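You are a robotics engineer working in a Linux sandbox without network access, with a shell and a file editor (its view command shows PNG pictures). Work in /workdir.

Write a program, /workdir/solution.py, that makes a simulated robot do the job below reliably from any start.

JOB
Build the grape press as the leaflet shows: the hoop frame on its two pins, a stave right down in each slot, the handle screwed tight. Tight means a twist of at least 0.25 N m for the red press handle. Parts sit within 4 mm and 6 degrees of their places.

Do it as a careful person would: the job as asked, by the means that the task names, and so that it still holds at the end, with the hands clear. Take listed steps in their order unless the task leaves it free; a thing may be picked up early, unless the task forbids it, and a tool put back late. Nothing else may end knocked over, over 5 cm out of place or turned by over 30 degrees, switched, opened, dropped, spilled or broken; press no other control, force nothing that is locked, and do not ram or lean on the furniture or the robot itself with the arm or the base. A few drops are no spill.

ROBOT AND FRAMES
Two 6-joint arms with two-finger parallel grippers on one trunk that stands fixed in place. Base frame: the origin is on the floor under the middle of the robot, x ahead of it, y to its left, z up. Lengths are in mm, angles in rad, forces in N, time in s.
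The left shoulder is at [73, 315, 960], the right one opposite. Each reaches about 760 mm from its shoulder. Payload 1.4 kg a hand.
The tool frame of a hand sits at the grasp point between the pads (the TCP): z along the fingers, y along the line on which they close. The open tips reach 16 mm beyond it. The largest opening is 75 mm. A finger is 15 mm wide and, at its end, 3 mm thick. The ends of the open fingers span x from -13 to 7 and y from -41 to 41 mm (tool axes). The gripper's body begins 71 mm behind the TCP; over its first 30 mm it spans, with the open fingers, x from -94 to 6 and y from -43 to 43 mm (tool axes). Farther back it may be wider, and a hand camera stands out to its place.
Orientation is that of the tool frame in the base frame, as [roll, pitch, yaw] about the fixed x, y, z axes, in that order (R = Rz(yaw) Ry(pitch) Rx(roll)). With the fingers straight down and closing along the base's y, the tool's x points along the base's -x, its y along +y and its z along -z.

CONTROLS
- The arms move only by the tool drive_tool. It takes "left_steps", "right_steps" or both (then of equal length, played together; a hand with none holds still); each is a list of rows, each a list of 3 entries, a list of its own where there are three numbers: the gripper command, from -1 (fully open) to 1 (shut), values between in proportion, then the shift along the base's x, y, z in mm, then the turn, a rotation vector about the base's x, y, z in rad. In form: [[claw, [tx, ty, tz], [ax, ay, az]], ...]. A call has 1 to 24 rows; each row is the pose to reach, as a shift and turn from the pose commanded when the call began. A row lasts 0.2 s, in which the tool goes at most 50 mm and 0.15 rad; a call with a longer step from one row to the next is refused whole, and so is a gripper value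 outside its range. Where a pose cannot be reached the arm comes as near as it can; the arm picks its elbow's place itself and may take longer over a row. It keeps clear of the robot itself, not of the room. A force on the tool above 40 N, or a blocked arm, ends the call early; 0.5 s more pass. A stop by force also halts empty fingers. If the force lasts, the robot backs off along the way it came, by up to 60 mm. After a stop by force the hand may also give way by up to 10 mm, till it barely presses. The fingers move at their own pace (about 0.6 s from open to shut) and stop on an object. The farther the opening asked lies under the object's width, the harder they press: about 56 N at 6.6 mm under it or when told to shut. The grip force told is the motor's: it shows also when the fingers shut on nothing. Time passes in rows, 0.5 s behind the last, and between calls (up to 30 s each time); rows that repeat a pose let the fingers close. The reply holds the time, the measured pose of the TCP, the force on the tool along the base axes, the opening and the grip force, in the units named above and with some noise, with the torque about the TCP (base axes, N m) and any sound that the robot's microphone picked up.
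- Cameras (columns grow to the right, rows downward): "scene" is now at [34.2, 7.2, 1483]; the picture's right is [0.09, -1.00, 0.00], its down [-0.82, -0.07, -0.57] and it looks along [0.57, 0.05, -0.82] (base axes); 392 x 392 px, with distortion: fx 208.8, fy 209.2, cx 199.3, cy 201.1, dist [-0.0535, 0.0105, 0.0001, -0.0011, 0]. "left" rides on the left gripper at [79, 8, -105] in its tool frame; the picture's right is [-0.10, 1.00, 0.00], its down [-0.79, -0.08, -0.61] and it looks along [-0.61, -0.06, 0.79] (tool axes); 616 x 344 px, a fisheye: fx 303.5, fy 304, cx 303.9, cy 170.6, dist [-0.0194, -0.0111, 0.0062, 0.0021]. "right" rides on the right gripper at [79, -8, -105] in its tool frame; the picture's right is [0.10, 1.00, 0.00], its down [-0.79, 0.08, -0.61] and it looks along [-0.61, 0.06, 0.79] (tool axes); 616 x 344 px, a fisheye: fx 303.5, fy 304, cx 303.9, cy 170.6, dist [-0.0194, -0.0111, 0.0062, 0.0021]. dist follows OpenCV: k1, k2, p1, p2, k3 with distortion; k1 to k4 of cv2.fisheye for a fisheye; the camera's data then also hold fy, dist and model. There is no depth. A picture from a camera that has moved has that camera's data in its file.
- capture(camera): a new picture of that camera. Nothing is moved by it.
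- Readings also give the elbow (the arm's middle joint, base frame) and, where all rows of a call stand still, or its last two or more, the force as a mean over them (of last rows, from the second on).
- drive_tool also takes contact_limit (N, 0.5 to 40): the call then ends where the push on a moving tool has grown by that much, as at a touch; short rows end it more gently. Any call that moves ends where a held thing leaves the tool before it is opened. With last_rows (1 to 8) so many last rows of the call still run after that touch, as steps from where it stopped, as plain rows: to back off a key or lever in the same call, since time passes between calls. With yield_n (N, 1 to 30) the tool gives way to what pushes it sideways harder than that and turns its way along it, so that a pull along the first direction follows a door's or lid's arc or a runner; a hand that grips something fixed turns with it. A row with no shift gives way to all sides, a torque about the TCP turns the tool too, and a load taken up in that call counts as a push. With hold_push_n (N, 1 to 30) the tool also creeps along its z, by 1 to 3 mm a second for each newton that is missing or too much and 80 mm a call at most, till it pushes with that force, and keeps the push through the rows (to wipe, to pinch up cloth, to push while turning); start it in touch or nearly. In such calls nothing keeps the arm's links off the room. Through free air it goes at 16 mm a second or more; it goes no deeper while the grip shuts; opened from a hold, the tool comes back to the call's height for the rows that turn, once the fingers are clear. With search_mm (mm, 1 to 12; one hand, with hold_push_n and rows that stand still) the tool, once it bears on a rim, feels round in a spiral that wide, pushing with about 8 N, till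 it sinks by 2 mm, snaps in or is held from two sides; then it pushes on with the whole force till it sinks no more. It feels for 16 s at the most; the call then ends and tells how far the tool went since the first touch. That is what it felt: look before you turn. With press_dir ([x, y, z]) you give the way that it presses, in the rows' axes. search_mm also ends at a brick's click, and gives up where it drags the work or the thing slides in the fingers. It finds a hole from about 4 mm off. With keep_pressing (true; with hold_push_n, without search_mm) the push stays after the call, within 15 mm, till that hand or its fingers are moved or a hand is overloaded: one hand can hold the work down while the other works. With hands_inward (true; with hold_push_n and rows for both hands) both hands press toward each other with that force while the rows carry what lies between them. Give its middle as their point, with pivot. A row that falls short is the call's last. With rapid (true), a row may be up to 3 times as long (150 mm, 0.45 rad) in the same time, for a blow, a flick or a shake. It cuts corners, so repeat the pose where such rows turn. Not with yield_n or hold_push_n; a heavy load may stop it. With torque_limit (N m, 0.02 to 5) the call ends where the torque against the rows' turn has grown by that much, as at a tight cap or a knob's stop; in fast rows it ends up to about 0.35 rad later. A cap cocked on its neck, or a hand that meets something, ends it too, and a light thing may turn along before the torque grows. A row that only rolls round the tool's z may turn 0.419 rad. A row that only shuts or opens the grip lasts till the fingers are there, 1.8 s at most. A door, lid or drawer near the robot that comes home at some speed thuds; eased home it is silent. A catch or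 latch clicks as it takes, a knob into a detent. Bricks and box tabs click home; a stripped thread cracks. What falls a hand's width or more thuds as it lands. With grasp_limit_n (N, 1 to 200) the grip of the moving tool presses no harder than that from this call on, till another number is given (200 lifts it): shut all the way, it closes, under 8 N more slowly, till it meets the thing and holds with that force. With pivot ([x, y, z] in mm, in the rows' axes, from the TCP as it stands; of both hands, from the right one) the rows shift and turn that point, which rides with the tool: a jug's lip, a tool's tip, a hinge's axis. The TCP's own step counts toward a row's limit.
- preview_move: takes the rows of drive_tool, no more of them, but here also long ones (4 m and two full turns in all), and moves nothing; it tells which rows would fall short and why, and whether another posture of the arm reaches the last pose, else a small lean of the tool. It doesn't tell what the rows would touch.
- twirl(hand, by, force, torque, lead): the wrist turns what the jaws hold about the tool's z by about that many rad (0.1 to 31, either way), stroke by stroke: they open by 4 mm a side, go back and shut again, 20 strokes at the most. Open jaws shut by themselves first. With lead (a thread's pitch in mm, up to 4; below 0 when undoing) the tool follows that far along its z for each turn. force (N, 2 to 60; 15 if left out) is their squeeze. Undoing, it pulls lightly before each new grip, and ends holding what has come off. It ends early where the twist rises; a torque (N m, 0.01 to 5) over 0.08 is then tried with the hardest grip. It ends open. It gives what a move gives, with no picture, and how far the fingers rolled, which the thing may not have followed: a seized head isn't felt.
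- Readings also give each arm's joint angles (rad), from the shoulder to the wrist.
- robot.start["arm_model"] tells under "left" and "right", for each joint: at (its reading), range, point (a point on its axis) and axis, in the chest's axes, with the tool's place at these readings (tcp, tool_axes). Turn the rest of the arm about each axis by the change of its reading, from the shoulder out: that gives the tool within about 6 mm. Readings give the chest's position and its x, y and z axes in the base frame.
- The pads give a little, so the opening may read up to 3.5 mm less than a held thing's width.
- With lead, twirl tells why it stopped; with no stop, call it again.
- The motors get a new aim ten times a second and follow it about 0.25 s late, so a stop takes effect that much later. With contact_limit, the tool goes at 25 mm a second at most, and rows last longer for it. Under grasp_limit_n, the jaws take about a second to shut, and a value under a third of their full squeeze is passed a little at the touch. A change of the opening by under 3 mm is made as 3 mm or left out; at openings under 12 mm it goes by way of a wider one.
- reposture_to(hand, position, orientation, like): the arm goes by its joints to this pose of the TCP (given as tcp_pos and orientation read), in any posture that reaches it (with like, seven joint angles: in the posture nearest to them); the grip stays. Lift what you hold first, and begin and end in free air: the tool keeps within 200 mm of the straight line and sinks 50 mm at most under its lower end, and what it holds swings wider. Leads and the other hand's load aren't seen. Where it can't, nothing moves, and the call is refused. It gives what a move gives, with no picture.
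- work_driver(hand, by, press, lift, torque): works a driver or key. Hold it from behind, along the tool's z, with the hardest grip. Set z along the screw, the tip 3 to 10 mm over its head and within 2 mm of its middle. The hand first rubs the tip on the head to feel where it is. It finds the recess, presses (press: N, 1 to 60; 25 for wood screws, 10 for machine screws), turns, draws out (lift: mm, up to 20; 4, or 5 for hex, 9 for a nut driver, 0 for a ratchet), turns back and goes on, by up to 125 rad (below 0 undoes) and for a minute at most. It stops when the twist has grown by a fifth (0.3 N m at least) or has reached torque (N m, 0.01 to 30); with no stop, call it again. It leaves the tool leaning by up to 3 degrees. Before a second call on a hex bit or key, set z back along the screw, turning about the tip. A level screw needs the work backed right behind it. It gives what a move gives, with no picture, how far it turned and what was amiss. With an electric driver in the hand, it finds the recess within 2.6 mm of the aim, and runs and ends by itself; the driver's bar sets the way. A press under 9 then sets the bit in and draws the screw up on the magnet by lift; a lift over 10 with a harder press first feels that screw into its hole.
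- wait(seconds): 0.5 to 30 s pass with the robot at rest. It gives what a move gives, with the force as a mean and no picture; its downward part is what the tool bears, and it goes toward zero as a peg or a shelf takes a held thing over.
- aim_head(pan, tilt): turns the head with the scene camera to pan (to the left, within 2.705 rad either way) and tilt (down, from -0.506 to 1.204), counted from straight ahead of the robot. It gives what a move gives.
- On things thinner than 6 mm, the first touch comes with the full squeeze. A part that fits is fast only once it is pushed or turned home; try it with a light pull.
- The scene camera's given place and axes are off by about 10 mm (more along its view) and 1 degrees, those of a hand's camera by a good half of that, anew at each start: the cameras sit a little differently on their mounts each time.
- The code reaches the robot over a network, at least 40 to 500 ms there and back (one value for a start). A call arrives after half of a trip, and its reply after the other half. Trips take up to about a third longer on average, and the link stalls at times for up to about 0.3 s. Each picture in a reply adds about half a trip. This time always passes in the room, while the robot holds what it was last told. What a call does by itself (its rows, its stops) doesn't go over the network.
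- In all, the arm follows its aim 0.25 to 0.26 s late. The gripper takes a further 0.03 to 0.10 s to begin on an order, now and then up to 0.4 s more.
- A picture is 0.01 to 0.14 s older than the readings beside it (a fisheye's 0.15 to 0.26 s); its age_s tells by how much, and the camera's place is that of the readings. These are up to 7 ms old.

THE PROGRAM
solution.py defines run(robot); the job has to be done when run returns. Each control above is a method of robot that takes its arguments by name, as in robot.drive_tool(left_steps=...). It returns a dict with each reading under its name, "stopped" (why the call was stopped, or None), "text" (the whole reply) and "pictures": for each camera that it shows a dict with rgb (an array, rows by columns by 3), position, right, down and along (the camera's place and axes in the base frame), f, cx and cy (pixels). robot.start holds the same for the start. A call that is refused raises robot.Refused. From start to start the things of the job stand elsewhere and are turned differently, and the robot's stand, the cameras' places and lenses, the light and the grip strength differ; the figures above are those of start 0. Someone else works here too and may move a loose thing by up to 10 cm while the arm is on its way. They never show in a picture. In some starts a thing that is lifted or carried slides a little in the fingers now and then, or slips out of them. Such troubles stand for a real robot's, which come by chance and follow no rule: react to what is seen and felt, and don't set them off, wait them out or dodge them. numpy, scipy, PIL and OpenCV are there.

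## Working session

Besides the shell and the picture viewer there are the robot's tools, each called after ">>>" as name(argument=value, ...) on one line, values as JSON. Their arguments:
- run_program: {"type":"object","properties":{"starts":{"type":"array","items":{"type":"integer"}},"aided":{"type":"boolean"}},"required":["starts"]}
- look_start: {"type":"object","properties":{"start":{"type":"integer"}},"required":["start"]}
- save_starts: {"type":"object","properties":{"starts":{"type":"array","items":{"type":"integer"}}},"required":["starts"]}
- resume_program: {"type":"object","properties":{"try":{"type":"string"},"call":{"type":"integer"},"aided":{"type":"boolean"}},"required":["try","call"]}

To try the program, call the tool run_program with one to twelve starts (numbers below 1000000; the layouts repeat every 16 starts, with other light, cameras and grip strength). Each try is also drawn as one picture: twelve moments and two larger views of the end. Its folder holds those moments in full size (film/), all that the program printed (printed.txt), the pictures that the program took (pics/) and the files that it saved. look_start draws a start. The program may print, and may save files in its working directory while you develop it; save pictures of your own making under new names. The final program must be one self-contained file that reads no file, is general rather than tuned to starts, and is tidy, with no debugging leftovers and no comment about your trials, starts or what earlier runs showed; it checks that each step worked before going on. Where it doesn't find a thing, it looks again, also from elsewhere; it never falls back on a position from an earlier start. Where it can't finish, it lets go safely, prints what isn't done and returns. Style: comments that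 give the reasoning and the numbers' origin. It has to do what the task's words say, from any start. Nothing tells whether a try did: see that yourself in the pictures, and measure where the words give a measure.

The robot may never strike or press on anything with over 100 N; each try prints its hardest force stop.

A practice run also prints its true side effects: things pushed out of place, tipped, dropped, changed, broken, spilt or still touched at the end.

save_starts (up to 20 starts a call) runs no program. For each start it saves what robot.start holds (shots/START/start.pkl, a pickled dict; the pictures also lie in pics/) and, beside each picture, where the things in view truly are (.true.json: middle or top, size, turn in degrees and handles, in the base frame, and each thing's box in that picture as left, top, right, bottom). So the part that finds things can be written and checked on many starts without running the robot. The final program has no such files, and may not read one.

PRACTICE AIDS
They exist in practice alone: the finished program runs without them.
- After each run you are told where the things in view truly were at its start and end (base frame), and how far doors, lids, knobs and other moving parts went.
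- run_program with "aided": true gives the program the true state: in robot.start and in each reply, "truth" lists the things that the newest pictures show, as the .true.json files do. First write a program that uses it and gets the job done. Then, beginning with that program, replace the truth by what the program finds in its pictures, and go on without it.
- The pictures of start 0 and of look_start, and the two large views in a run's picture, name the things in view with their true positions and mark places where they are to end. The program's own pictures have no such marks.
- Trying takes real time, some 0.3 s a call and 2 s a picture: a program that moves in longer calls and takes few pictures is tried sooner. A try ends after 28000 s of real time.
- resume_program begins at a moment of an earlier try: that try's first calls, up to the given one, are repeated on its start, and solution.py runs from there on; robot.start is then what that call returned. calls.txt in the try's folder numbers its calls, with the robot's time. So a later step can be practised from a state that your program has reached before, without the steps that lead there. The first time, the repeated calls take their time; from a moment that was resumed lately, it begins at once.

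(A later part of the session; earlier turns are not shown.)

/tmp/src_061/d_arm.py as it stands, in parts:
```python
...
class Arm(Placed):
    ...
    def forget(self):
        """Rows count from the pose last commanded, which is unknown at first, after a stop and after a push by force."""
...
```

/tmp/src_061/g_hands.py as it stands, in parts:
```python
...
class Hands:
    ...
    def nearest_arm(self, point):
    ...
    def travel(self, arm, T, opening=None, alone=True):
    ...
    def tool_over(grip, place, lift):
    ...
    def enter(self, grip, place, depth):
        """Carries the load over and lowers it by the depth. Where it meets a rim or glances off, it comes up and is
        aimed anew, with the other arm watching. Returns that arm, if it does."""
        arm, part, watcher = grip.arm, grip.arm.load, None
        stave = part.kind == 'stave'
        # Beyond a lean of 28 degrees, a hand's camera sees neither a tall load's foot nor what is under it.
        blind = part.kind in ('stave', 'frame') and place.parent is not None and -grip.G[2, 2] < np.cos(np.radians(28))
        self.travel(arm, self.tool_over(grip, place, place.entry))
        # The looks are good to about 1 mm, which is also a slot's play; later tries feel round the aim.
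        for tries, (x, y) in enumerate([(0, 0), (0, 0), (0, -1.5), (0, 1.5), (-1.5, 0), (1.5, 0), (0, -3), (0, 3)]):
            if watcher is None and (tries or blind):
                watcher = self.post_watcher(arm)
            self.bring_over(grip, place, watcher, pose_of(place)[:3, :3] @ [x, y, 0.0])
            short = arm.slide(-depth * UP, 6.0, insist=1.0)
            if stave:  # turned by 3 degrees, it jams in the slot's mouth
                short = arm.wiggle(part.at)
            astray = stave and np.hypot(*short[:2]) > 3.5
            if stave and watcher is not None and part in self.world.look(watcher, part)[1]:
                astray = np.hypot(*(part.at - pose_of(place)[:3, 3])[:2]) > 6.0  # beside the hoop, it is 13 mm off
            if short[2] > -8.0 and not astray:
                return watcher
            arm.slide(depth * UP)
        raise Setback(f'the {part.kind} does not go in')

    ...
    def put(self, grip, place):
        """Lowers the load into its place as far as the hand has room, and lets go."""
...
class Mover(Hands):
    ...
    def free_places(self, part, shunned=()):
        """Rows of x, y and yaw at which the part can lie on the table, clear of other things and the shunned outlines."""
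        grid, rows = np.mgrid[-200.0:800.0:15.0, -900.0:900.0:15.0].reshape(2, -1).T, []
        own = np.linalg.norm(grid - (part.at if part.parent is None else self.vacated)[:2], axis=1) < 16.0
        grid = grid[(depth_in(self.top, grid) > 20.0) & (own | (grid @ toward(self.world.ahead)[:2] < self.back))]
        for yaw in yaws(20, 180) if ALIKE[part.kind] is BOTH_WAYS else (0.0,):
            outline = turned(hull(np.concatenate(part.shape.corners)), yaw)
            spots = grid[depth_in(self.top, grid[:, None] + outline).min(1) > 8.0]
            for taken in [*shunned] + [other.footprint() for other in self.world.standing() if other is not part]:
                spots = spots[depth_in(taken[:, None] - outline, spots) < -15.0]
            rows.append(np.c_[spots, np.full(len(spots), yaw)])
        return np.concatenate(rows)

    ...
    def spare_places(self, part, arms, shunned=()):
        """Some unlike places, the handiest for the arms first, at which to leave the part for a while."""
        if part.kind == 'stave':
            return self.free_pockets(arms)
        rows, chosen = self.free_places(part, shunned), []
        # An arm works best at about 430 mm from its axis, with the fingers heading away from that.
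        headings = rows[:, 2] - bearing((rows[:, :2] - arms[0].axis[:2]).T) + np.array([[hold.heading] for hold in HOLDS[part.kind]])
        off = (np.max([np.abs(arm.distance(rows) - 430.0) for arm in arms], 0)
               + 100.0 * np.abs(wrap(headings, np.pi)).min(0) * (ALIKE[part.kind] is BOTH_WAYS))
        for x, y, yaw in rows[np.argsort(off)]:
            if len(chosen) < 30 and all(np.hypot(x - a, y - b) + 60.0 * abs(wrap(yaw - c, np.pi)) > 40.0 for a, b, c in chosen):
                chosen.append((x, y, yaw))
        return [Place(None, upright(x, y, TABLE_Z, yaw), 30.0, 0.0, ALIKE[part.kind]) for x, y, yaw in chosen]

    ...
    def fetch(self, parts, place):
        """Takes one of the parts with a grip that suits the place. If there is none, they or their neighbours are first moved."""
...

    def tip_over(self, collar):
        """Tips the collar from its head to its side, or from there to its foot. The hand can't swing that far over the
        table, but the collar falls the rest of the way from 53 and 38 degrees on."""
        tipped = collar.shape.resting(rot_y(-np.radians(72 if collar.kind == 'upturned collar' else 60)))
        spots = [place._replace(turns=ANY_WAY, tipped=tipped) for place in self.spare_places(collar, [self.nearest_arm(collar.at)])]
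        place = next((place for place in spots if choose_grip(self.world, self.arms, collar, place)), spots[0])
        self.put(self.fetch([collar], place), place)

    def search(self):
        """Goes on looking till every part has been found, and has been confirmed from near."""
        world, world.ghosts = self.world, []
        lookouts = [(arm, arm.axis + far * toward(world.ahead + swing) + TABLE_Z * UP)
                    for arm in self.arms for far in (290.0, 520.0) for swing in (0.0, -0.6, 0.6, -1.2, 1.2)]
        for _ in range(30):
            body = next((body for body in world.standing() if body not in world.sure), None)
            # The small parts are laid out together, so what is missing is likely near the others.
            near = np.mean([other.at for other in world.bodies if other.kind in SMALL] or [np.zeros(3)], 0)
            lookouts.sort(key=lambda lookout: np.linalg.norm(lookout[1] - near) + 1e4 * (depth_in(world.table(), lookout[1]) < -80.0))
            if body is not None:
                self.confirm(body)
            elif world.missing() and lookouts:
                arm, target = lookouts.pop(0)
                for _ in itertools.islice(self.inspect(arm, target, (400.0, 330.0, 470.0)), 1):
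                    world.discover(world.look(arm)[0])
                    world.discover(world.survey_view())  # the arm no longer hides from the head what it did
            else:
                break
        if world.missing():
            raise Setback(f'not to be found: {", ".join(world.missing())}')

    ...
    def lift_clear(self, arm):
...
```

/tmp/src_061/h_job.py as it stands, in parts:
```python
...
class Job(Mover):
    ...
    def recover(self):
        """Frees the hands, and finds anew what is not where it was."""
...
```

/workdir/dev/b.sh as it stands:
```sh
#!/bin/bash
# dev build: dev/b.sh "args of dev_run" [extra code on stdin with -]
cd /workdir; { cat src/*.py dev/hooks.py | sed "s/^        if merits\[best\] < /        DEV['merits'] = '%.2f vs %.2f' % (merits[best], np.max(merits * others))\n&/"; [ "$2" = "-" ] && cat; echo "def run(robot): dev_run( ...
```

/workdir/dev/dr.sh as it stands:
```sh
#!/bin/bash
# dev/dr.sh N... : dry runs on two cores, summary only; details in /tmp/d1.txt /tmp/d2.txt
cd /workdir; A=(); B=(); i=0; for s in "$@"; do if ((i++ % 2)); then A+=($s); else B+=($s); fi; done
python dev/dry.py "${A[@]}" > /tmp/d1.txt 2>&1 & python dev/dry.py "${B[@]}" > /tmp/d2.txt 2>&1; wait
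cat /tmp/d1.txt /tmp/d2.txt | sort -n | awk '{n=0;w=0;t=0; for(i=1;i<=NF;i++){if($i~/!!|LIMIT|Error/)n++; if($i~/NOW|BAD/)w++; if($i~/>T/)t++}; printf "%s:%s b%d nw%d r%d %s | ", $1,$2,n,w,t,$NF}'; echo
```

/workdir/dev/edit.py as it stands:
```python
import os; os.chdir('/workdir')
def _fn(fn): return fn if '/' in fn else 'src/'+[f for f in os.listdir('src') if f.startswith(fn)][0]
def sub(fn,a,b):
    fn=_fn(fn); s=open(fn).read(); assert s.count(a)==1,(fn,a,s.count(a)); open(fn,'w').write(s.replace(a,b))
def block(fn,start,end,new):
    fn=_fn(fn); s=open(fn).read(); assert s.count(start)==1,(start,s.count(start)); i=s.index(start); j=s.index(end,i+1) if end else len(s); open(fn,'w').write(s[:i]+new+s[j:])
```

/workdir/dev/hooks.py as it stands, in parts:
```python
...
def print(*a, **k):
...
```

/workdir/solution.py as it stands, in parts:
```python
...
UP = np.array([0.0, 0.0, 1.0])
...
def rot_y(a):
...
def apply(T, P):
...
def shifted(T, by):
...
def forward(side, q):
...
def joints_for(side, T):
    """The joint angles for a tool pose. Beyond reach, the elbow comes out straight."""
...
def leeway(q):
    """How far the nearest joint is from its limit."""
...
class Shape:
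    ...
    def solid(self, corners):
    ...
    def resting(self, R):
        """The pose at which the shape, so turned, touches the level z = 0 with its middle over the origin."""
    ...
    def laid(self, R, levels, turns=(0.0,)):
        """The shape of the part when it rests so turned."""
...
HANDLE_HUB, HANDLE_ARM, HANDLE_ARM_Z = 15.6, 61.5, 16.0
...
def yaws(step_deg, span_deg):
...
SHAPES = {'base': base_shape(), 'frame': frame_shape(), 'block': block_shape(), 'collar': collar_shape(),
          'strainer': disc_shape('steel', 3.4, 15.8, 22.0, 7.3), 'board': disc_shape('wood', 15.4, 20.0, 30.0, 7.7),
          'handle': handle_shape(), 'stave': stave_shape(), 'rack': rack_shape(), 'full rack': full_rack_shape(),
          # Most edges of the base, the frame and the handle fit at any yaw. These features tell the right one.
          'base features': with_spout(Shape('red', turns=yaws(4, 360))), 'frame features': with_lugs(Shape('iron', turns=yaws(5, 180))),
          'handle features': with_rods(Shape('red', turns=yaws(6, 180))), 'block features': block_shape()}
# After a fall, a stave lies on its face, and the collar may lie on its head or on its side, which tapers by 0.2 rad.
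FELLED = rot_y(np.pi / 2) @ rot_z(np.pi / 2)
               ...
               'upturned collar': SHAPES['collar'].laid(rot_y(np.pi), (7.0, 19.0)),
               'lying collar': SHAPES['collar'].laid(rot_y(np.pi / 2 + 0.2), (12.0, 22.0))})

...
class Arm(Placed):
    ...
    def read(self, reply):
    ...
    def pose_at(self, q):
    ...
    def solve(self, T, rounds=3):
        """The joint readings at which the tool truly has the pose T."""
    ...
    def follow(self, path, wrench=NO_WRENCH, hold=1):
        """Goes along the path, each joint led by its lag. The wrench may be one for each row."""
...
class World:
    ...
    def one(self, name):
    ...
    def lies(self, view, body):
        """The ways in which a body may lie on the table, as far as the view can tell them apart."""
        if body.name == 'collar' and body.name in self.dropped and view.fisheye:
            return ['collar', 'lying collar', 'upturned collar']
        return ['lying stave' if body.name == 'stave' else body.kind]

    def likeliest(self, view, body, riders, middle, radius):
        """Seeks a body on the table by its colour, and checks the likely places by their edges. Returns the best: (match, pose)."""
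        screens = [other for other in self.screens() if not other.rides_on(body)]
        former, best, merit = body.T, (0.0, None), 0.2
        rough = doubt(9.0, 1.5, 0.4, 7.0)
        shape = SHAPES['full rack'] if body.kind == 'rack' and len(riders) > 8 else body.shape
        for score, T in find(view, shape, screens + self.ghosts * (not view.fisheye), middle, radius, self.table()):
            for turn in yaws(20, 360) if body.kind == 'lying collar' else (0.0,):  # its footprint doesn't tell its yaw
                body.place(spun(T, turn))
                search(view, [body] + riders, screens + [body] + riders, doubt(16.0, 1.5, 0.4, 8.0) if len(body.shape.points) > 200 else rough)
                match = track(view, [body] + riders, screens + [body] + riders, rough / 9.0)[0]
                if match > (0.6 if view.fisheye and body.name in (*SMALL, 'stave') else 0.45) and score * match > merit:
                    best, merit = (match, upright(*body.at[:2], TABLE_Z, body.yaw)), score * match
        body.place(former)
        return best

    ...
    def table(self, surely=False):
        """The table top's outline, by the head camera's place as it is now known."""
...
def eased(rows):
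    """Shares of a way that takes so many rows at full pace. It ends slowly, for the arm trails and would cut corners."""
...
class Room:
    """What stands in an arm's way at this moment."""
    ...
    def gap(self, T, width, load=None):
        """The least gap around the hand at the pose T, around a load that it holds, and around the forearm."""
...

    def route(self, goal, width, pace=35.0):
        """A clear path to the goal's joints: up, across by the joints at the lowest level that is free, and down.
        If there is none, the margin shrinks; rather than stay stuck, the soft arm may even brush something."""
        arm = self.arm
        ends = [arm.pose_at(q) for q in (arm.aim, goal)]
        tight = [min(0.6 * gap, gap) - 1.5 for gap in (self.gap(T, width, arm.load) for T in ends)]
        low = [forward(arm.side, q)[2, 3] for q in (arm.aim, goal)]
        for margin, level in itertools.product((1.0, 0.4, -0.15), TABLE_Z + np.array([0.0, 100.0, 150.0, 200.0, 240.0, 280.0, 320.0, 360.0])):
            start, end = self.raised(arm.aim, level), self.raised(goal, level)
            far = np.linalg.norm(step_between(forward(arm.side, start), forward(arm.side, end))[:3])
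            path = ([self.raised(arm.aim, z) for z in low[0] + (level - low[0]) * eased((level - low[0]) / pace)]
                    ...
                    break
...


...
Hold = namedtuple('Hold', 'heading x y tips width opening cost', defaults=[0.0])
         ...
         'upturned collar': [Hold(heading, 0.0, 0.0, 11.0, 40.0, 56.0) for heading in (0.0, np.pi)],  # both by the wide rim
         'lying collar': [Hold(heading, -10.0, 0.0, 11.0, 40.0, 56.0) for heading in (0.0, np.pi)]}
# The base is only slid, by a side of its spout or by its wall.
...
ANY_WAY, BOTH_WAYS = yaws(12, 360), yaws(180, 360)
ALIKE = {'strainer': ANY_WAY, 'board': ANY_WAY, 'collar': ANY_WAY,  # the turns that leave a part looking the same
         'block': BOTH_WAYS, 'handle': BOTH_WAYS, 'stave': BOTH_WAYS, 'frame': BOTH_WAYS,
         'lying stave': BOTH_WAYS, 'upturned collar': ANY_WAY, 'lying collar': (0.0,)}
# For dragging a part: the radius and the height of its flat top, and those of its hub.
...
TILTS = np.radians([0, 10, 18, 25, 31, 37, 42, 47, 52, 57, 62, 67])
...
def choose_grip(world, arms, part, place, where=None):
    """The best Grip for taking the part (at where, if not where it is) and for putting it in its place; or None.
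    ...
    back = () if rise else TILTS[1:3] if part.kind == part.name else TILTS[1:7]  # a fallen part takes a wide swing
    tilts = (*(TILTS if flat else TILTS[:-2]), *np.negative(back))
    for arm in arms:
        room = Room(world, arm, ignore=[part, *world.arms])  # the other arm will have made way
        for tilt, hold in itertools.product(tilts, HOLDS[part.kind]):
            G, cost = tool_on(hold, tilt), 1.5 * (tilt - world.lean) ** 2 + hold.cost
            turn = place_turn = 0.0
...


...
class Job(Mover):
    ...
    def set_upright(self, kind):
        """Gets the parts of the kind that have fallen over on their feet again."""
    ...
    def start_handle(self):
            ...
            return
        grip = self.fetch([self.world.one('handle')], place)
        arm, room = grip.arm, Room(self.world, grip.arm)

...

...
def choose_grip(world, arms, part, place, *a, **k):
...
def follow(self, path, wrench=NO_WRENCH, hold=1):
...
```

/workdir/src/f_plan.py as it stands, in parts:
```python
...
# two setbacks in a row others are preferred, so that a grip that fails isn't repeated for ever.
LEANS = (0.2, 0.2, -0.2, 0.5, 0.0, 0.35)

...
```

View /workdir/dev/m.png

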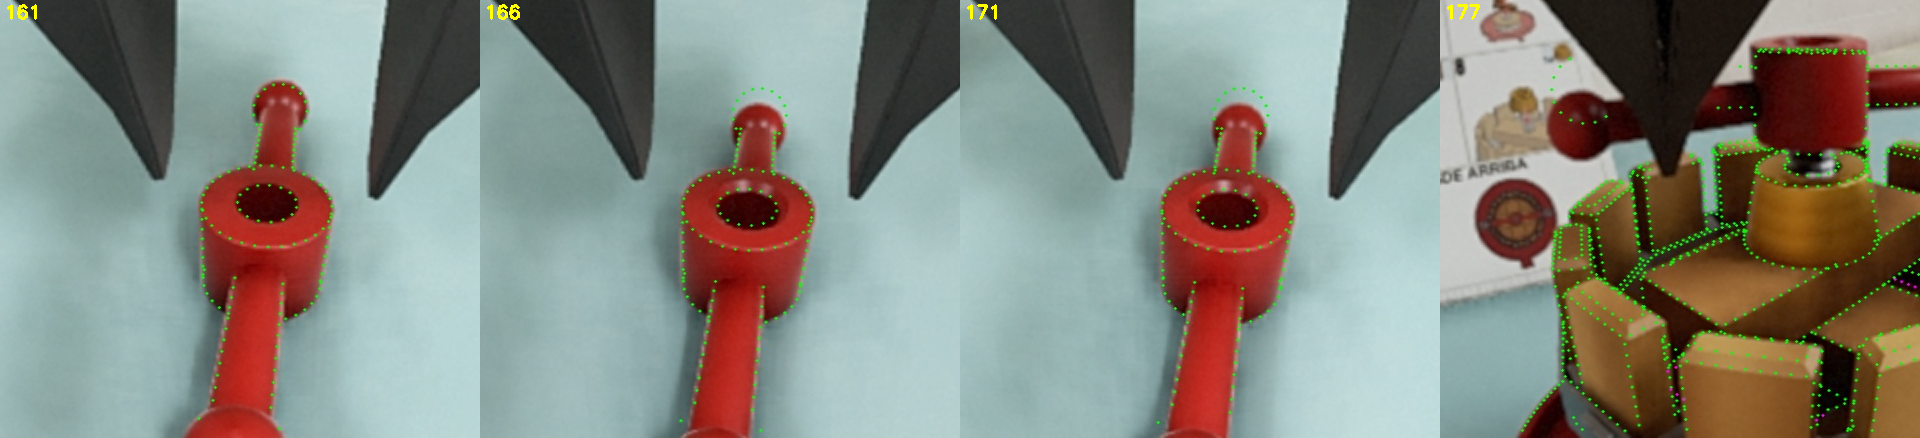

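```bash
cd /workdir; sed -n '/===== 7/,$p' runs/062_start206/log.txt | grep -E "look|settle" | sed -n 4,16p | sed -E 's/ (base|rack|stav)[^ ]*//g; s/ lag .*//' | cut -c1-130; N=$(sed -n '/===== 7/,/missed/p' runs/062_start206/log.txt | grep -E " look " | tail -2 | awk '{print $4}'); python dev/ov.py 062_start206 0.75 $N
```

```text
 371.0 c170 look 45 left hand:0.92(0.0) fram:0.71/343(0.1,0.0) handl:0.91/145(0.2,0.0) fram:0.74/369(0.1,0.3)
 381.9 c172   settle left 2 at [447.  345.5 874.7] miss [1.4 2.2 0.2] [ 1.7 -8.7  3.5]
 381.9 c173 look 46 left fram:0.82/807(1.2,0.3)
 385.3 c174   settle left 1 at [447.6 349.  848.7] miss [ 1.2 -0.5  1.1] [ 1.4 -1.   0.8]
 385.3 c175 look 47 left fram:0.77/782(0.1,0.1)
 388.2 c176   settle left 1 at [449.8 349.  850.8] miss [-0.9 -0.3 -1.1] [-1.8  3.9  3.3]
 402.5 c185 look 48 scene fram:0.42>>0.54/1069(5.8,0.7) handl:0.83/151(0.1,0.0) coll:0.89/90(0.3,0.0)
 402.5 c186 look 49 left fram:0.68/247(0.7,1.5)
 412.3 c188   settle left 2 at [393.4  61.  969.9] miss [-1.3  0.8 -1.7] [ 0.9  3.5 -1.9]
 412.3 c189 look 50 left hand:0.92(0.0) fram:0.60>>0.76/357(3.6,4.2) handl:0.94/145(1.6,0.1)
 417.1 c190   settle left 1 at [385.8  42.7 969. ] miss [-2.3  0.2 -0.7] [-0.3  2.4 -4. ]
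 417.1 c191 look 51 left hand:0.92(0.0) fram:0.67/999(1.0,0.1) handl:0.94/116(1.1,0.1) coll:0.89/89(0.1,0.0)
 423.0 c192   settle left 1 at [408.4  74.6 968.8] miss [-1.1  1.4 -0.6] [ 2.   3.2 -2.6]
```

View /workdir/dev/m.png

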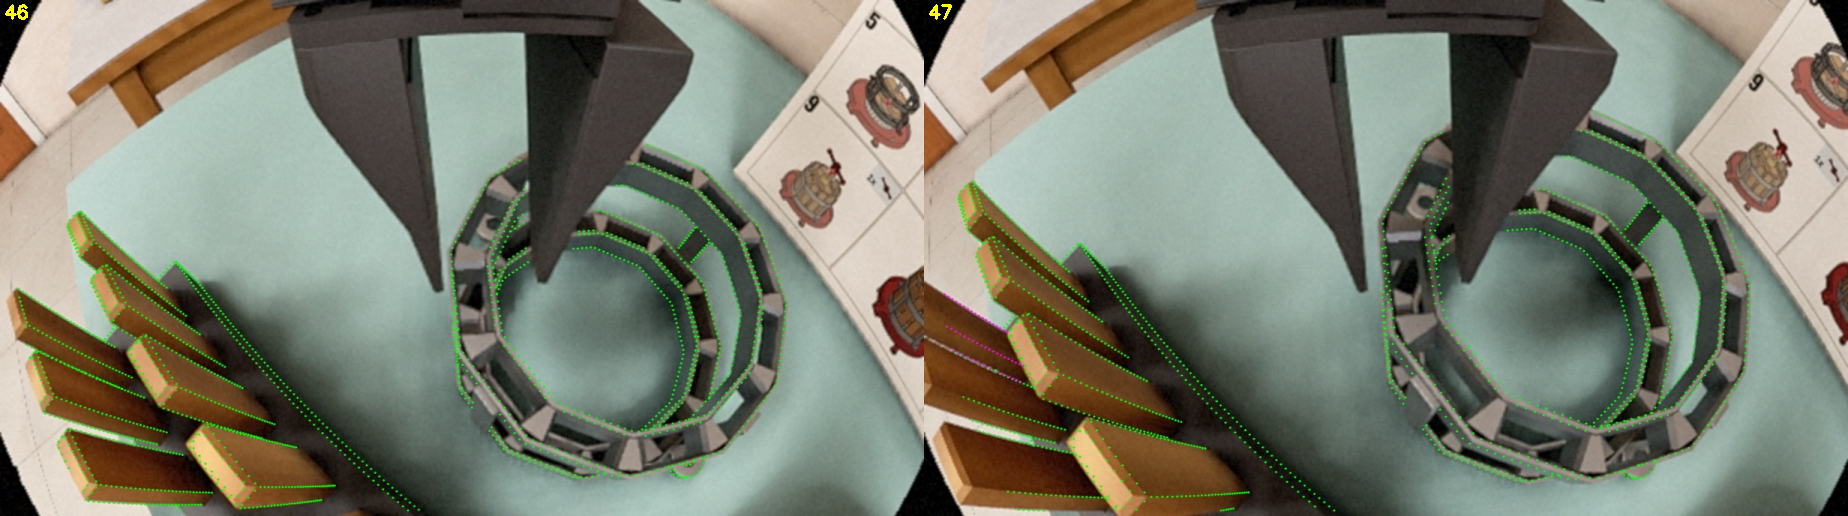

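```bash
cd /workdir && tail -12 runs/060_start180/solution.py | cut -c1-250; grep -n -A22 "def resting" src/b_vision.py; grep -n "self.name" src/b_vision.py
```

```text
_mm = World.measure_mount
def measure_mount(self, view, hand):
    T0 = inv(view.T) @ hand.T; _mm(self, view, hand); DEV['m'].append('hand:%.2f(%.1f)' % (hand.match, np.linalg.norm(step_between(view.T @ T0, hand.T)[:3])))
World.measure_mount = measure_mount
_ds = dev_start
def dev_start(robot, resume=None):
    job, k = _ds(robot, resume)
    c = job.world.one('collar'); a = job.arms[1]; a.load = c; a.claw = 1.0; job.parked = {job.arms[0]}
    for arm in job.arms: arm.forget()
    job.lift_clear(a)
    return job, k
def run(robot): dev_run(robot, resume='/workdir/runs/056_start180/ck22.pkl', last=22)
204:    def resting(self, R):
205-        """The pose at which the shape, so turned, touches the level z = 0 with its middle over the origin."""
206-        corners = np.concatenate(self.corners) @ R.T
207-        return pose(R, -np.r_[corners.mean(0)[:2], corners[:, 2].min()])
208-
209-    def laid(self, R, levels, turns=(0.0,)):
210-        """The shape of the part when it rests so turned."""
211-        shape, T = Shape(self.stuff, levels, turns), self.resting(R)
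212-        shape.points, shape.tangents = apply(T, self.points), self.tangents @ R.T
213-        shape.rounds = [(apply(T, a), apply(T, b), r0, r1) for a, b, r0, r1 in self.rounds]
214-        for corners in self.corners:
215-            shape.solid(apply(T, corners))
216-        return shape
217-
218-    def edges_from(self, eye):
219-        """Edge points and their directions for a camera at eye (in the shape's own frame)."""
220-        points, tangents = [self.points], [self.tangents]
221-        for a, b, r0, r1 in self.rounds:
222-            length = np.linalg.norm(b - a)
223-            axis = (b - a) / length
224-            height = (eye - a) @ axis
225-            off = eye - a - height * axis
226-            away = np.linalg.norm(off) + 1e-9
267:        self.name = kind  # this stays, while the kind also tells how a part lies after a fall
```

```bash
cd /workdir && python - <<'E'
exec(open('/workdir/dev/edit.py').read())
# balls of a laid shape
sub('b',"""        for corners in self.corners:
            shape.solid(apply(T, corners))
        return shape
""","""        shape.balls = [(apply(T, middle), r) for middle, r in self.balls]
        for corners in self.corners:
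            shape.solid(apply(T, corners))
        return shape
""")
sub('c',"# After a fall, a stave lies on its face, and the collar may lie on its head or on its side, which tapers by 0.2 rad.",
"# After a fall, a stave lies on its face. The collar, which tapers by 0.2 rad, and the handle may lie on their heads or sides.")
sub('c',"""rot_y(np.pi / 2 + 0.2), (12.0, 22.0))})""","""rot_y(np.pi / 2 + 0.2), (12.0, 22.0)),
               'upturned handle': SHAPES['handle'].laid(rot_y(np.pi / 2) @ FELLED, (9.7, 12.7), yaws(6, 180)),
               'lying handle': SHAPES['handle'].laid(FELLED, (HANDLE_HUB, HANDLE_HUB + 3.0), yaws(6, 180))})""")
sub('e',"""        if body.name == 'collar' and body.name in self.dropped and view.fisheye:
            return ['collar', 'lying collar', 'upturned collar']""","""        if body.name in ('collar', 'handle') and body.name in self.dropped and view.fisheye:
            return [way + body.name for way in ('', 'lying ', 'upturned ')]""")
sub('e',"""            for turn in yaws(20, 360) if body.kind == 'lying collar' else (0.0,):  # its footprint doesn't tell its yaw""",
"""            for turn in {'lying collar': yaws(20, 360), 'lying handle': BOTH_WAYS}.get(body.kind, (0.0,)):  # what a footprint doesn't tell""")
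sub('e',"""    def route(self, goal, width, pace=35.0):""","""    def low_stretch(self, goal, width, pace=35.0):
        \"\"\"The first part of the way to the goal's joints, for as far as it is well clear at the present height.\"\"\"
        arm, start = self.arm, forward(self.arm.side, self.arm.aim)

        def at(share):
            T = forward(arm.side, arm.aim + (goal - arm.aim) * share)
            return joints_for(arm.side, shifted(T, (start[2, 3] - T[2, 3]) * UP))

        def clear(share):
            return leeway(at(share)) > 0.02 and self.gap(arm.pose_at(at(share)), width, arm.load) > 22.0

        last = max(itertools.takewhile(clear, np.linspace(0.0, 1.0, 41)), default=0.0)
        far = np.linalg.norm(forward(arm.side, at(last))[:3, 3] - start[:3, 3])
        return [arm.aim] + [at(last * share) for share in eased(max(far / pace, np.abs(at(last) - arm.aim).max() / 0.11))]

    def route(self, goal, width, pace=35.0):""")
sub('f',"""         'lying collar': [Hold(heading, -10.0, 0.0, 11.0, 40.0, 56.0) for heading in (0.0, np.pi)]}""",
"""         'lying collar': [Hold(heading, -10.0, 0.0, 11.0, 40.0, 56.0) for heading in (0.0, np.pi)],
         'upturned handle': [Hold(heading, 0.0, 0.0, 16.5, 31.0, 47.0) for heading in (0.0, np.pi)],  # both by the foot, closing along the rods
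         'lying handle': [Hold(heading, x, 0.0, 11.0, 31.0, 47.0) for heading, x in ((0.0, -14.0), (np.pi, -11.5))]}""")
sub('f',"""'lying collar': (0.0,)}""","""'lying collar': (0.0,), 'upturned handle': BOTH_WAYS, 'lying handle': (0.0,)}""")
sub('f',"""    tilts = (*(TILTS if flat else TILTS[:-2]), *np.negative(back))
""","""    tilts = (*(TILTS if flat else TILTS[:-2]), *np.negative(back))
    steep = 3.0 * (part.kind == 'frame')  # under 18 degrees a finger reaches past its side of the hoop, and the grip may be askew
""")
sub('f',"""1.5 * (tilt - world.lean) ** 2 + hold.cost""","""1.5 * (tilt - world.lean) ** 2 + hold.cost + steep * (tilt < TILTS[2])""")
sub('g',"""        self.travel(arm, self.tool_over(grip, place, place.entry))
        # The looks""","""        over = self.tool_over(grip, place, place.entry)
        # A load goes no higher than its way needs, for from high up it would bounce off the table. A stave topples from any height.
        if place.parent is not None and not stave:
            arm.follow(Room(self.world, arm).low_stretch(arm.solve(over), arm.width), hold=0)
        self.travel(arm, over)
        # The looks""")
sub('g',"for yaw in yaws(20, 180) if ALIKE[part.kind] is BOTH_WAYS else (0.0,):","for yaw in yaws(20, 180) if ALIKE[part.name] is BOTH_WAYS else (0.0,):")
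sub('g',"""* (ALIKE[part.kind] is BOTH_WAYS))""","""* (ALIKE[part.name] is BOTH_WAYS))""")
sub('g',"""30.0, 0.0, ALIKE[part.kind]) for x, y, yaw in chosen]""","""30.0, 0.0, ALIKE[part.name]) for x, y, yaw in chosen]""")
block('g',"    def tip_over(self, collar):","    def search(self):",'''    def tip_over(self, part):
        """Tips the collar or the handle from its head to its side, or from there to its foot. The hand can't swing that far
        over the table, but they fall the rest of the way from 54 and 43 degrees on."""
        tipped = part.shape.resting(rot_y(-np.radians(72 if part.kind.startswith('upturned') else 60)))
        spots = [place._replace(tipped=tipped) for place in self.spare_places(part, [self.nearest_arm(part.at)])]
        place = next((place for place in spots if choose_grip(self.world, self.arms, part, place)), spots[0])
        self.put(self.fetch([part], place), place)

''')
sub('h',"""        grip = self.fetch([self.world.one('handle')], place)""","""        self.set_upright('handle')
        grip = self.fetch([self.world.one('handle')], place)""")
E
grep -n -B1 -A14 "def set_aside" src/g_hands.py | head -20; grep -c "def search" src/g_hands.py
export OMP_NUM_THREADS=1 OPENBLAS_NUM_THREADS=1; dev/dr.sh $(seq 0 31); grep -oh "fr[LR][0-9]*" /tmp/d?.txt | sort | uniq -c | tr '\n' ' '
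```

```text
307-
308:    def set_aside(self, part, place, shunned=()):
309-        """Lays the part where it can be taken anew for the place. Returns whether there was such a spot."""
310-        world, goal = self.world, part.T if place is None else pose_of(place)
311-        takers = sorted((arm for arm in self.arms if choose_grip(world, [arm], part, None)), key=lambda arm: arm.distance(goal[:3, 3]))
312-        for giver in sorted(self.arms, key=lambda arm: arm.distance(goal[:3, 3])) if takers else ():
313-            for between in self.spare_places(part, [giver, takers[0]], shunned):
314-                grip = self.take(part, between) if choose_grip(world, [giver], part, place, where=pose_of(between)) else None
315-                if grip is not None:
316-                    self.put(grip, between)
317-                    return True
318-        return False
319-
320-    def clear_around(self, part):
321-        """Lays aside the nearest other part that may keep a hand from this one. Returns whether it did."""
322-        inward = unit((self.nearest_arm(part.at).axis - part.at)[:2])
1
0:10s b0 nw0 r2 crankL40 | 0:9s b0 nw0 r2 crankL40 | 1:13s b0 nw0 r3 crankL40 | 1:13s b0 nw0 r3 crankL40 | 2:8s b0 nw0 r1 crankL40 | 2:8s b0 nw0 r1 crankL40 | 3:10s b0 nw0 r1 crankL40 | 3:9s b0 nw0 r1 crankL40 | 4:10s b0 nw0 r1 crankL40 | 4:7s b0 nw0 r0 crankL40 | 5:9s b0 nw0 r2 crankR40 | 5:9s b0 nw0 r2 crankR40 | 6:8s b0 nw0 r1 crankL40 | 6:9s b0 nw0 r1 crankL40 | 7:7s b0 nw0 r0 crankL40 | 7:7s b0 nw0 r0 crankL40 | 8:11s b0 nw0 r1 crankL40 | 8:9s b0 nw0 r1 crankL40 | 9:7s b0 nw0 r0 crankR40 | 9:7s b0 nw0 r0 crankR40 | 10:9s b0 nw0 r1 crankL40 | 10:9s b0 nw0 r1 crankL40 | 11:17s b0 nw0 r1 crankR40 | 11:17s b0 nw0 r1 crankR40 | 12:10s b0 nw0 r2 crankR40 | 12:12s b0 nw0 r2 crankR40 | 13:12s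 b0 nw0 r1 crankL40 | 13:8s b0 nw0 r1 crankL40 | 14:6s b0 nw0 r0 crankL40 | 14:7s b0 nw0 r0 crankL40 | 15:8s b0 nw0 r1 crankL40 | 15:8s b0 nw0 r1 crankL40 | 
      9 frL18       4 frL25       2 frL31      15 frL42       2 frL47      16 frL52       1 frL57       2 frR42       2 frR52 
```

```bash
cd /workdir && python - <<'E'
exec(open('/workdir/dev/edit.py').read())
sub('g',"""30.0, 0.0, ALIKE[part.name]) for x, y, yaw in chosen]""","""30.0, 0.0, ALIKE[part.kind]) for x, y, yaw in chosen]""")
sub('g',"spots = [place._replace(tipped=tipped) for place in self.spare_places(part,","spots = [place._replace(turns=ALIKE[part.name], tipped=tipped) for place in self.spare_places(part,")
E
dev/b.sh "resume='/workdir/runs/062_start214/ck23.pkl'" - <<'E'
_ds = dev_start
def dev_start(robot, resume=None):
    job, k = _ds(robot, resume)
    c = job.world.one('handle'); a = job.arms[1]; a.load = c; a.claw = 1.0; job.parked = {job.arms[0]}
    for arm in job.arms: arm.forget()
    job.lift_clear(a); job.recover()
    return job, k
E
```

```text
(no output)
```

>>> resume_program(try="062_start214", call=620)

```text
start 214: the program ran to its end; ended at 1687 s after 169 calls; force stops 0; side effects: none; picture: runs/063_start214/film.png
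truly, at the start (base frame, mm): grape press base middle [479.0, 3.0, 830.0], turned -87.0 degrees; steel strainer middle [622.0, -216.0, 751.0], turned -93.0 degrees; round pressing board middle [600.0, -350.0, 755.0], turned -90.0 degrees; pressing block middle [745.0, -374.0, 749.0], turned 125.0 degrees; pressing block middle [382.0, -182.0, 749.0], turned -94.0 degrees; pressing block middle [448.0, -310.0, 749.0], turned -82.0 degrees; brass thrust collar middle [515.0, -209.0, 751.0], turned 67.0 degrees; slotted hoop frame middle [566.0, 287.0, 782.0], turned -96.0 degrees; oak stave middle [371.0, 402.0, 802.0], turned -90.0 degrees; oak stave middle [371.0, 360.0, 802.0], turned -90.0 degrees; oak stave middle [371.0, 318.0, 802.0], turned -90.0 degrees; oak stave middle [371.0, 276.0, 802.0], turned -90.0 degrees; oak stave middle [371.0, 234.0, 802.0], turned -90.0 degrees; oak stave middle [371.0, 192.0, 802.0], turned -90.0 degrees; oak stave middle [423.0, 402.0, 802.0], turned -90.0 degrees; oak stave middle [423.0, 360.0, 802.0], turned -90.0 degrees
truly, at the end (base frame, mm): grape press base middle [444.0, 10.0, 830.0], turned -91.0 degrees; steel strainer middle [454.0, 9.0, 785.0], turned -72.0 degrees; round pressing board middle [456.0, 11.0, 811.0], turned -49.0 degrees; pressing block middle [456.0, 11.0, 871.0], turned -95.0 degrees; pressing block middle [455.0, 11.0, 835.0], turned -94.0 degrees; pressing block middle [454.0, 11.0, 853.0], turned -2.0 degrees; brass thrust collar middle [456.0, 9.0, 891.0], turned 103.0 degrees; slotted hoop frame middle [455.0, 10.0, 816.0], turned -92.0 degrees; oak stave middle [454.0, -58.0, 832.0], turned 179.0 degrees; oak stave middle [513.0, -25.0, 832.0], turned -122.0 degrees; oak stave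 middle [515.0, 43.0, 832.0], turned -62.0 degrees; oak stave middle [457.0, 78.0, 832.0], turned 178.0 degrees; oak stave middle [397.0, 46.0, 832.0], turned -121.0 degrees; oak stave middle [396.0, -22.0, 832.0], turned -61.0 degrees; oak stave middle [488.0, -50.0, 832.0], turned -153.0 degrees; oak stave middle [523.0, 9.0, 832.0], turned -92.0 degrees
handle: the handle does not lie as it seemed to
handle: stopped in row 17 (right hand): the held thing left the tool; the commanded pose is now the measured one
handle: the handle does not lie as it seemed to
The press is built.
```

```bash
cd /workdir; grep -E " as |grip .*handle|grip 0.0|PRINT|REPLY" runs/063_start214/log.txt | sed -E 's/hold \[ *([-0-9.]+) +([-0-9.]+).*\]/h \1 \2/; s/^ *[0-9.]+ //; s/ +/ /g' | uniq | awk '/ as /{printf "%s%s ", ($3=="handle"?"\n"$1" as ":""), $NF; next}{printf "\n%s", substr($0,1,125)}' | head -50; grep MISFIT runs/062_start21[24]/log.txt | grep block | awk '{printf "%s ", $(NF-4)~/turn/?$(NF-3):$10}' | cut -c1-500
```

```text
c614 as 0.77 
c616 grip handle right h 0. 0. tilt 25 turns 180 132 0.1s
c618 as 0.63 0.00 0.88 to 
c621 grip upturned handle right h 0. 0. tilt 25 turns 0 0 0.1s
c624 as 0.85 0.00 0.93 
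c626 as 0.73 0.00 0.90 
c631 grip 0.0 -> 31.3 at [ 442. -300.2 776.4]
c634 REPLY drive_tool stopped in row 17 (right hand): the held thing left the tool [([467.2, -303.1, 818.7], [1.7, -0.1, -0.7
c634 PRINT handle: stopped in row 17 (right hand): the held thing left the tool; the commanded pose is now the measured one
c638 as 0.75 
c640 grip handle right h 0.5 0. tilt 25 turns 180 96 0.2s
c642 as 0.00 0.87 0.00 to 
c645 grip lying handle right h 3.1 -11.5 tilt 52 turns 0 180 0.0s
c648 as 0.00 0.78 0.00 
c650 as 0.00 0.79 0.00 
c653 grip 0.0 -> 31.2 at [ 554.1 -291.9 767.9]
c668 as 0.77 0.00 0.00 
c668 grip handle right h 0.5 0. tilt 25 turns 180 96 0.2s
c670 as 0.86 0.00 0.66 
c672 as 0.88 0.00 0.70 
c676 grip 0.0 -> 31.2 at [ 469.9 -234.1 762.4]
c778 PRINT The press is built.0.1 0.1 0.4 0.5 0.5 0.4 0.4 0.7 turn turn turn 0.5 0.2 0.7 0.4 turn turn 0.1 0.3 0.3 -0.8 1.8 2.0 0.6 2.2 -2.6 -2.6 -2.8 -0.0 -0.0 0.2 -2.9 -2.9 -0.3 -0.3 -0.1 0.2 0.2 -2.9 -3.0 -0.1 -2.8 0.1 -0.3 -3.1 -3.1 -2.8 -3.1 -0.3 -0.6 
```

```bash
cd /workdir && python - <<'E'
import glob,re
true={192:-1,193:0,194:1,195:3,196:1,197:0,198:-1,199:1.5,200:1,201:-1,202:-1,203:1,204:1.5,208:-1,209:.5,210:2,211:0,212:4,213:1.5,214:-3,219:-2}
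for s,t in true.items():
    L=open(glob.glob(f'/workdir/runs/06[12]_start{s}/log.txt')[0]).read()
    seg=L[L.index('===== 21'):L.index('===== 22')]
    m=re.findall(r'MISFIT block .*turn (\S+)',seg)
    sq=len(re.findall(r'grip 32.0 ->',L))
    print(s,t,m[-2:] ,'sq',sq,end=' | ')
E
```

```text
192 -1 ['2.0', '1.7'] sq 0 | 193 0 ['1.9', '-0.2'] sq 0 | 194 1 ['0.5', '0.3'] sq 0 | 195 3 ['-0.7', '-0.1'] sq 0 | 196 1 ['-0.5', '-0.5'] sq 1 | 197 0 ['1.0', '0.8'] sq 1 | 198 -1 ['-0.9', '-0.1'] sq 0 | 199 1.5 ['-0.2', '-0.0'] sq 0 | 200 1 ['1.4', '0.7'] sq 1 | 201 -1 ['-0.2', '0.0'] sq 1 | 202 -1 ['0.2', '-0.8'] sq 0 | 203 1 ['1.1', '1.6'] sq 0 | 204 1.5 ['-3.4', '-3.1'] sq 0 | 208 -1 ['-0.0', '0.0'] sq 1 | 209 0.5 ['0.1', '0.7'] sq 2 | 210 2 ['0.8', '1.0'] sq 0 | 211 0 ['1.1', '1.3'] sq 0 | 212 4 ['0.6', '2.2'] sq 0 | 213 1.5 ['0.6', '0.8'] sq 0 | 214 -3 ['-0.3', '-0.6'] sq 0 | 219 -2 ['-1.0', '-0.6'] sq 0 | 
```

```bash
cd /workdir && python - <<'E'
import glob,re
true={192:-1,193:0,194:1,195:3,196:1,197:0,198:-1,199:1.5,200:1,201:-1,202:-1,203:1,204:1.5,208:-1,209:.5,210:2,211:0,212:4,213:1.5,214:-3,219:-2}
for s,t in true.items():
    L=open(glob.glob(f'/workdir/runs/06[12]_start{s}/log.txt')[0]).read()
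    seg=L[L.index('===== 21'):L.index('===== 22')]
    m=re.findall(r'MISFIT block .*turn (\S+)',seg)
    print(s,t,m[-3],end=' | ')
E
python - <<'E'
exec(open('/workdir/dev/edit.py').read())
sub('f',"LEANS = (0.2, 0.2, -0.2, 0.5, 0.0, 0.35)","LEANS = (0.2, 0.2, -0.2, 0.5, 0.0, 0.35, 0.2, 0.6)")
E
```

```text
192 -1 -0.4 | 193 0 -0.1 | 194 1 0.1 | 195 3 2.3 | 196 1 0.6 | 197 0 -0.7 | 198 -1 -1.2 | 199 1.5 2.4 | 200 1 0.0 | 201 -1 -1.0 | 202 -1 -0.2 | 203 1 1.4 | 204 1.5 1.2 | 208 -1 -0.7 | 209 0.5 0.1 | 210 2 2.8 | 211 0 0.4 | 212 4 2.0 | 213 1.5 0.8 | 214 -3 -3.1 | 219 -2 -1.4 | 
```

```bash
cd /workdir && python - <<'E'
exec(open('/workdir/dev/edit.py').read())
block('e',"        last = max(itertools.takewhile(clear","    def route(self",'''        far = np.linalg.norm(forward(arm.side, at(1.0))[:3, 3] - start[:3, 3]) + 1.0
        last = max(max(itertools.takewhile(clear, np.linspace(0.0, 1.0, 41)), default=0.0) - 30.0 / far, 0.0)
        return [arm.aim] + [at(last * share) for share in eased(max(last * far / pace, np.abs(at(last) - arm.aim).max() / 0.11))]

''')
sub('e','''"""The first part of the way to the goal's joints, for as far as it is well clear at the present height."""''','''"""The first part of the way to the goal's joints, at the present height, up to 30 mm before that gets tight."""''')
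E
grep -A16 "def low_stretch" src/e_world.py | tail -6; export OMP_NUM_THREADS=1 OPENBLAS_NUM_THREADS=1; dev/dr.sh $(seq 16 31) | tr '|' '\n' | grep -vc "b0 nw0"; dev/b.sh ""
```

```text
        far = np.linalg.norm(forward(arm.side, at(1.0))[:3, 3] - start[:3, 3]) + 1.0
        last = max(max(itertools.takewhile(clear, np.linspace(0.0, 1.0, 41)), default=0.0) - 30.0 / far, 0.0)
        return [arm.aim] + [at(last * share) for share in eased(max(last * far / pace, np.abs(at(last) - arm.aim).max() / 0.11))]

    def route(self, goal, width, pace=35.0):
        """A clear path to the goal's joints: up, across by the joints at the lowest level that is free, and down.
1
```

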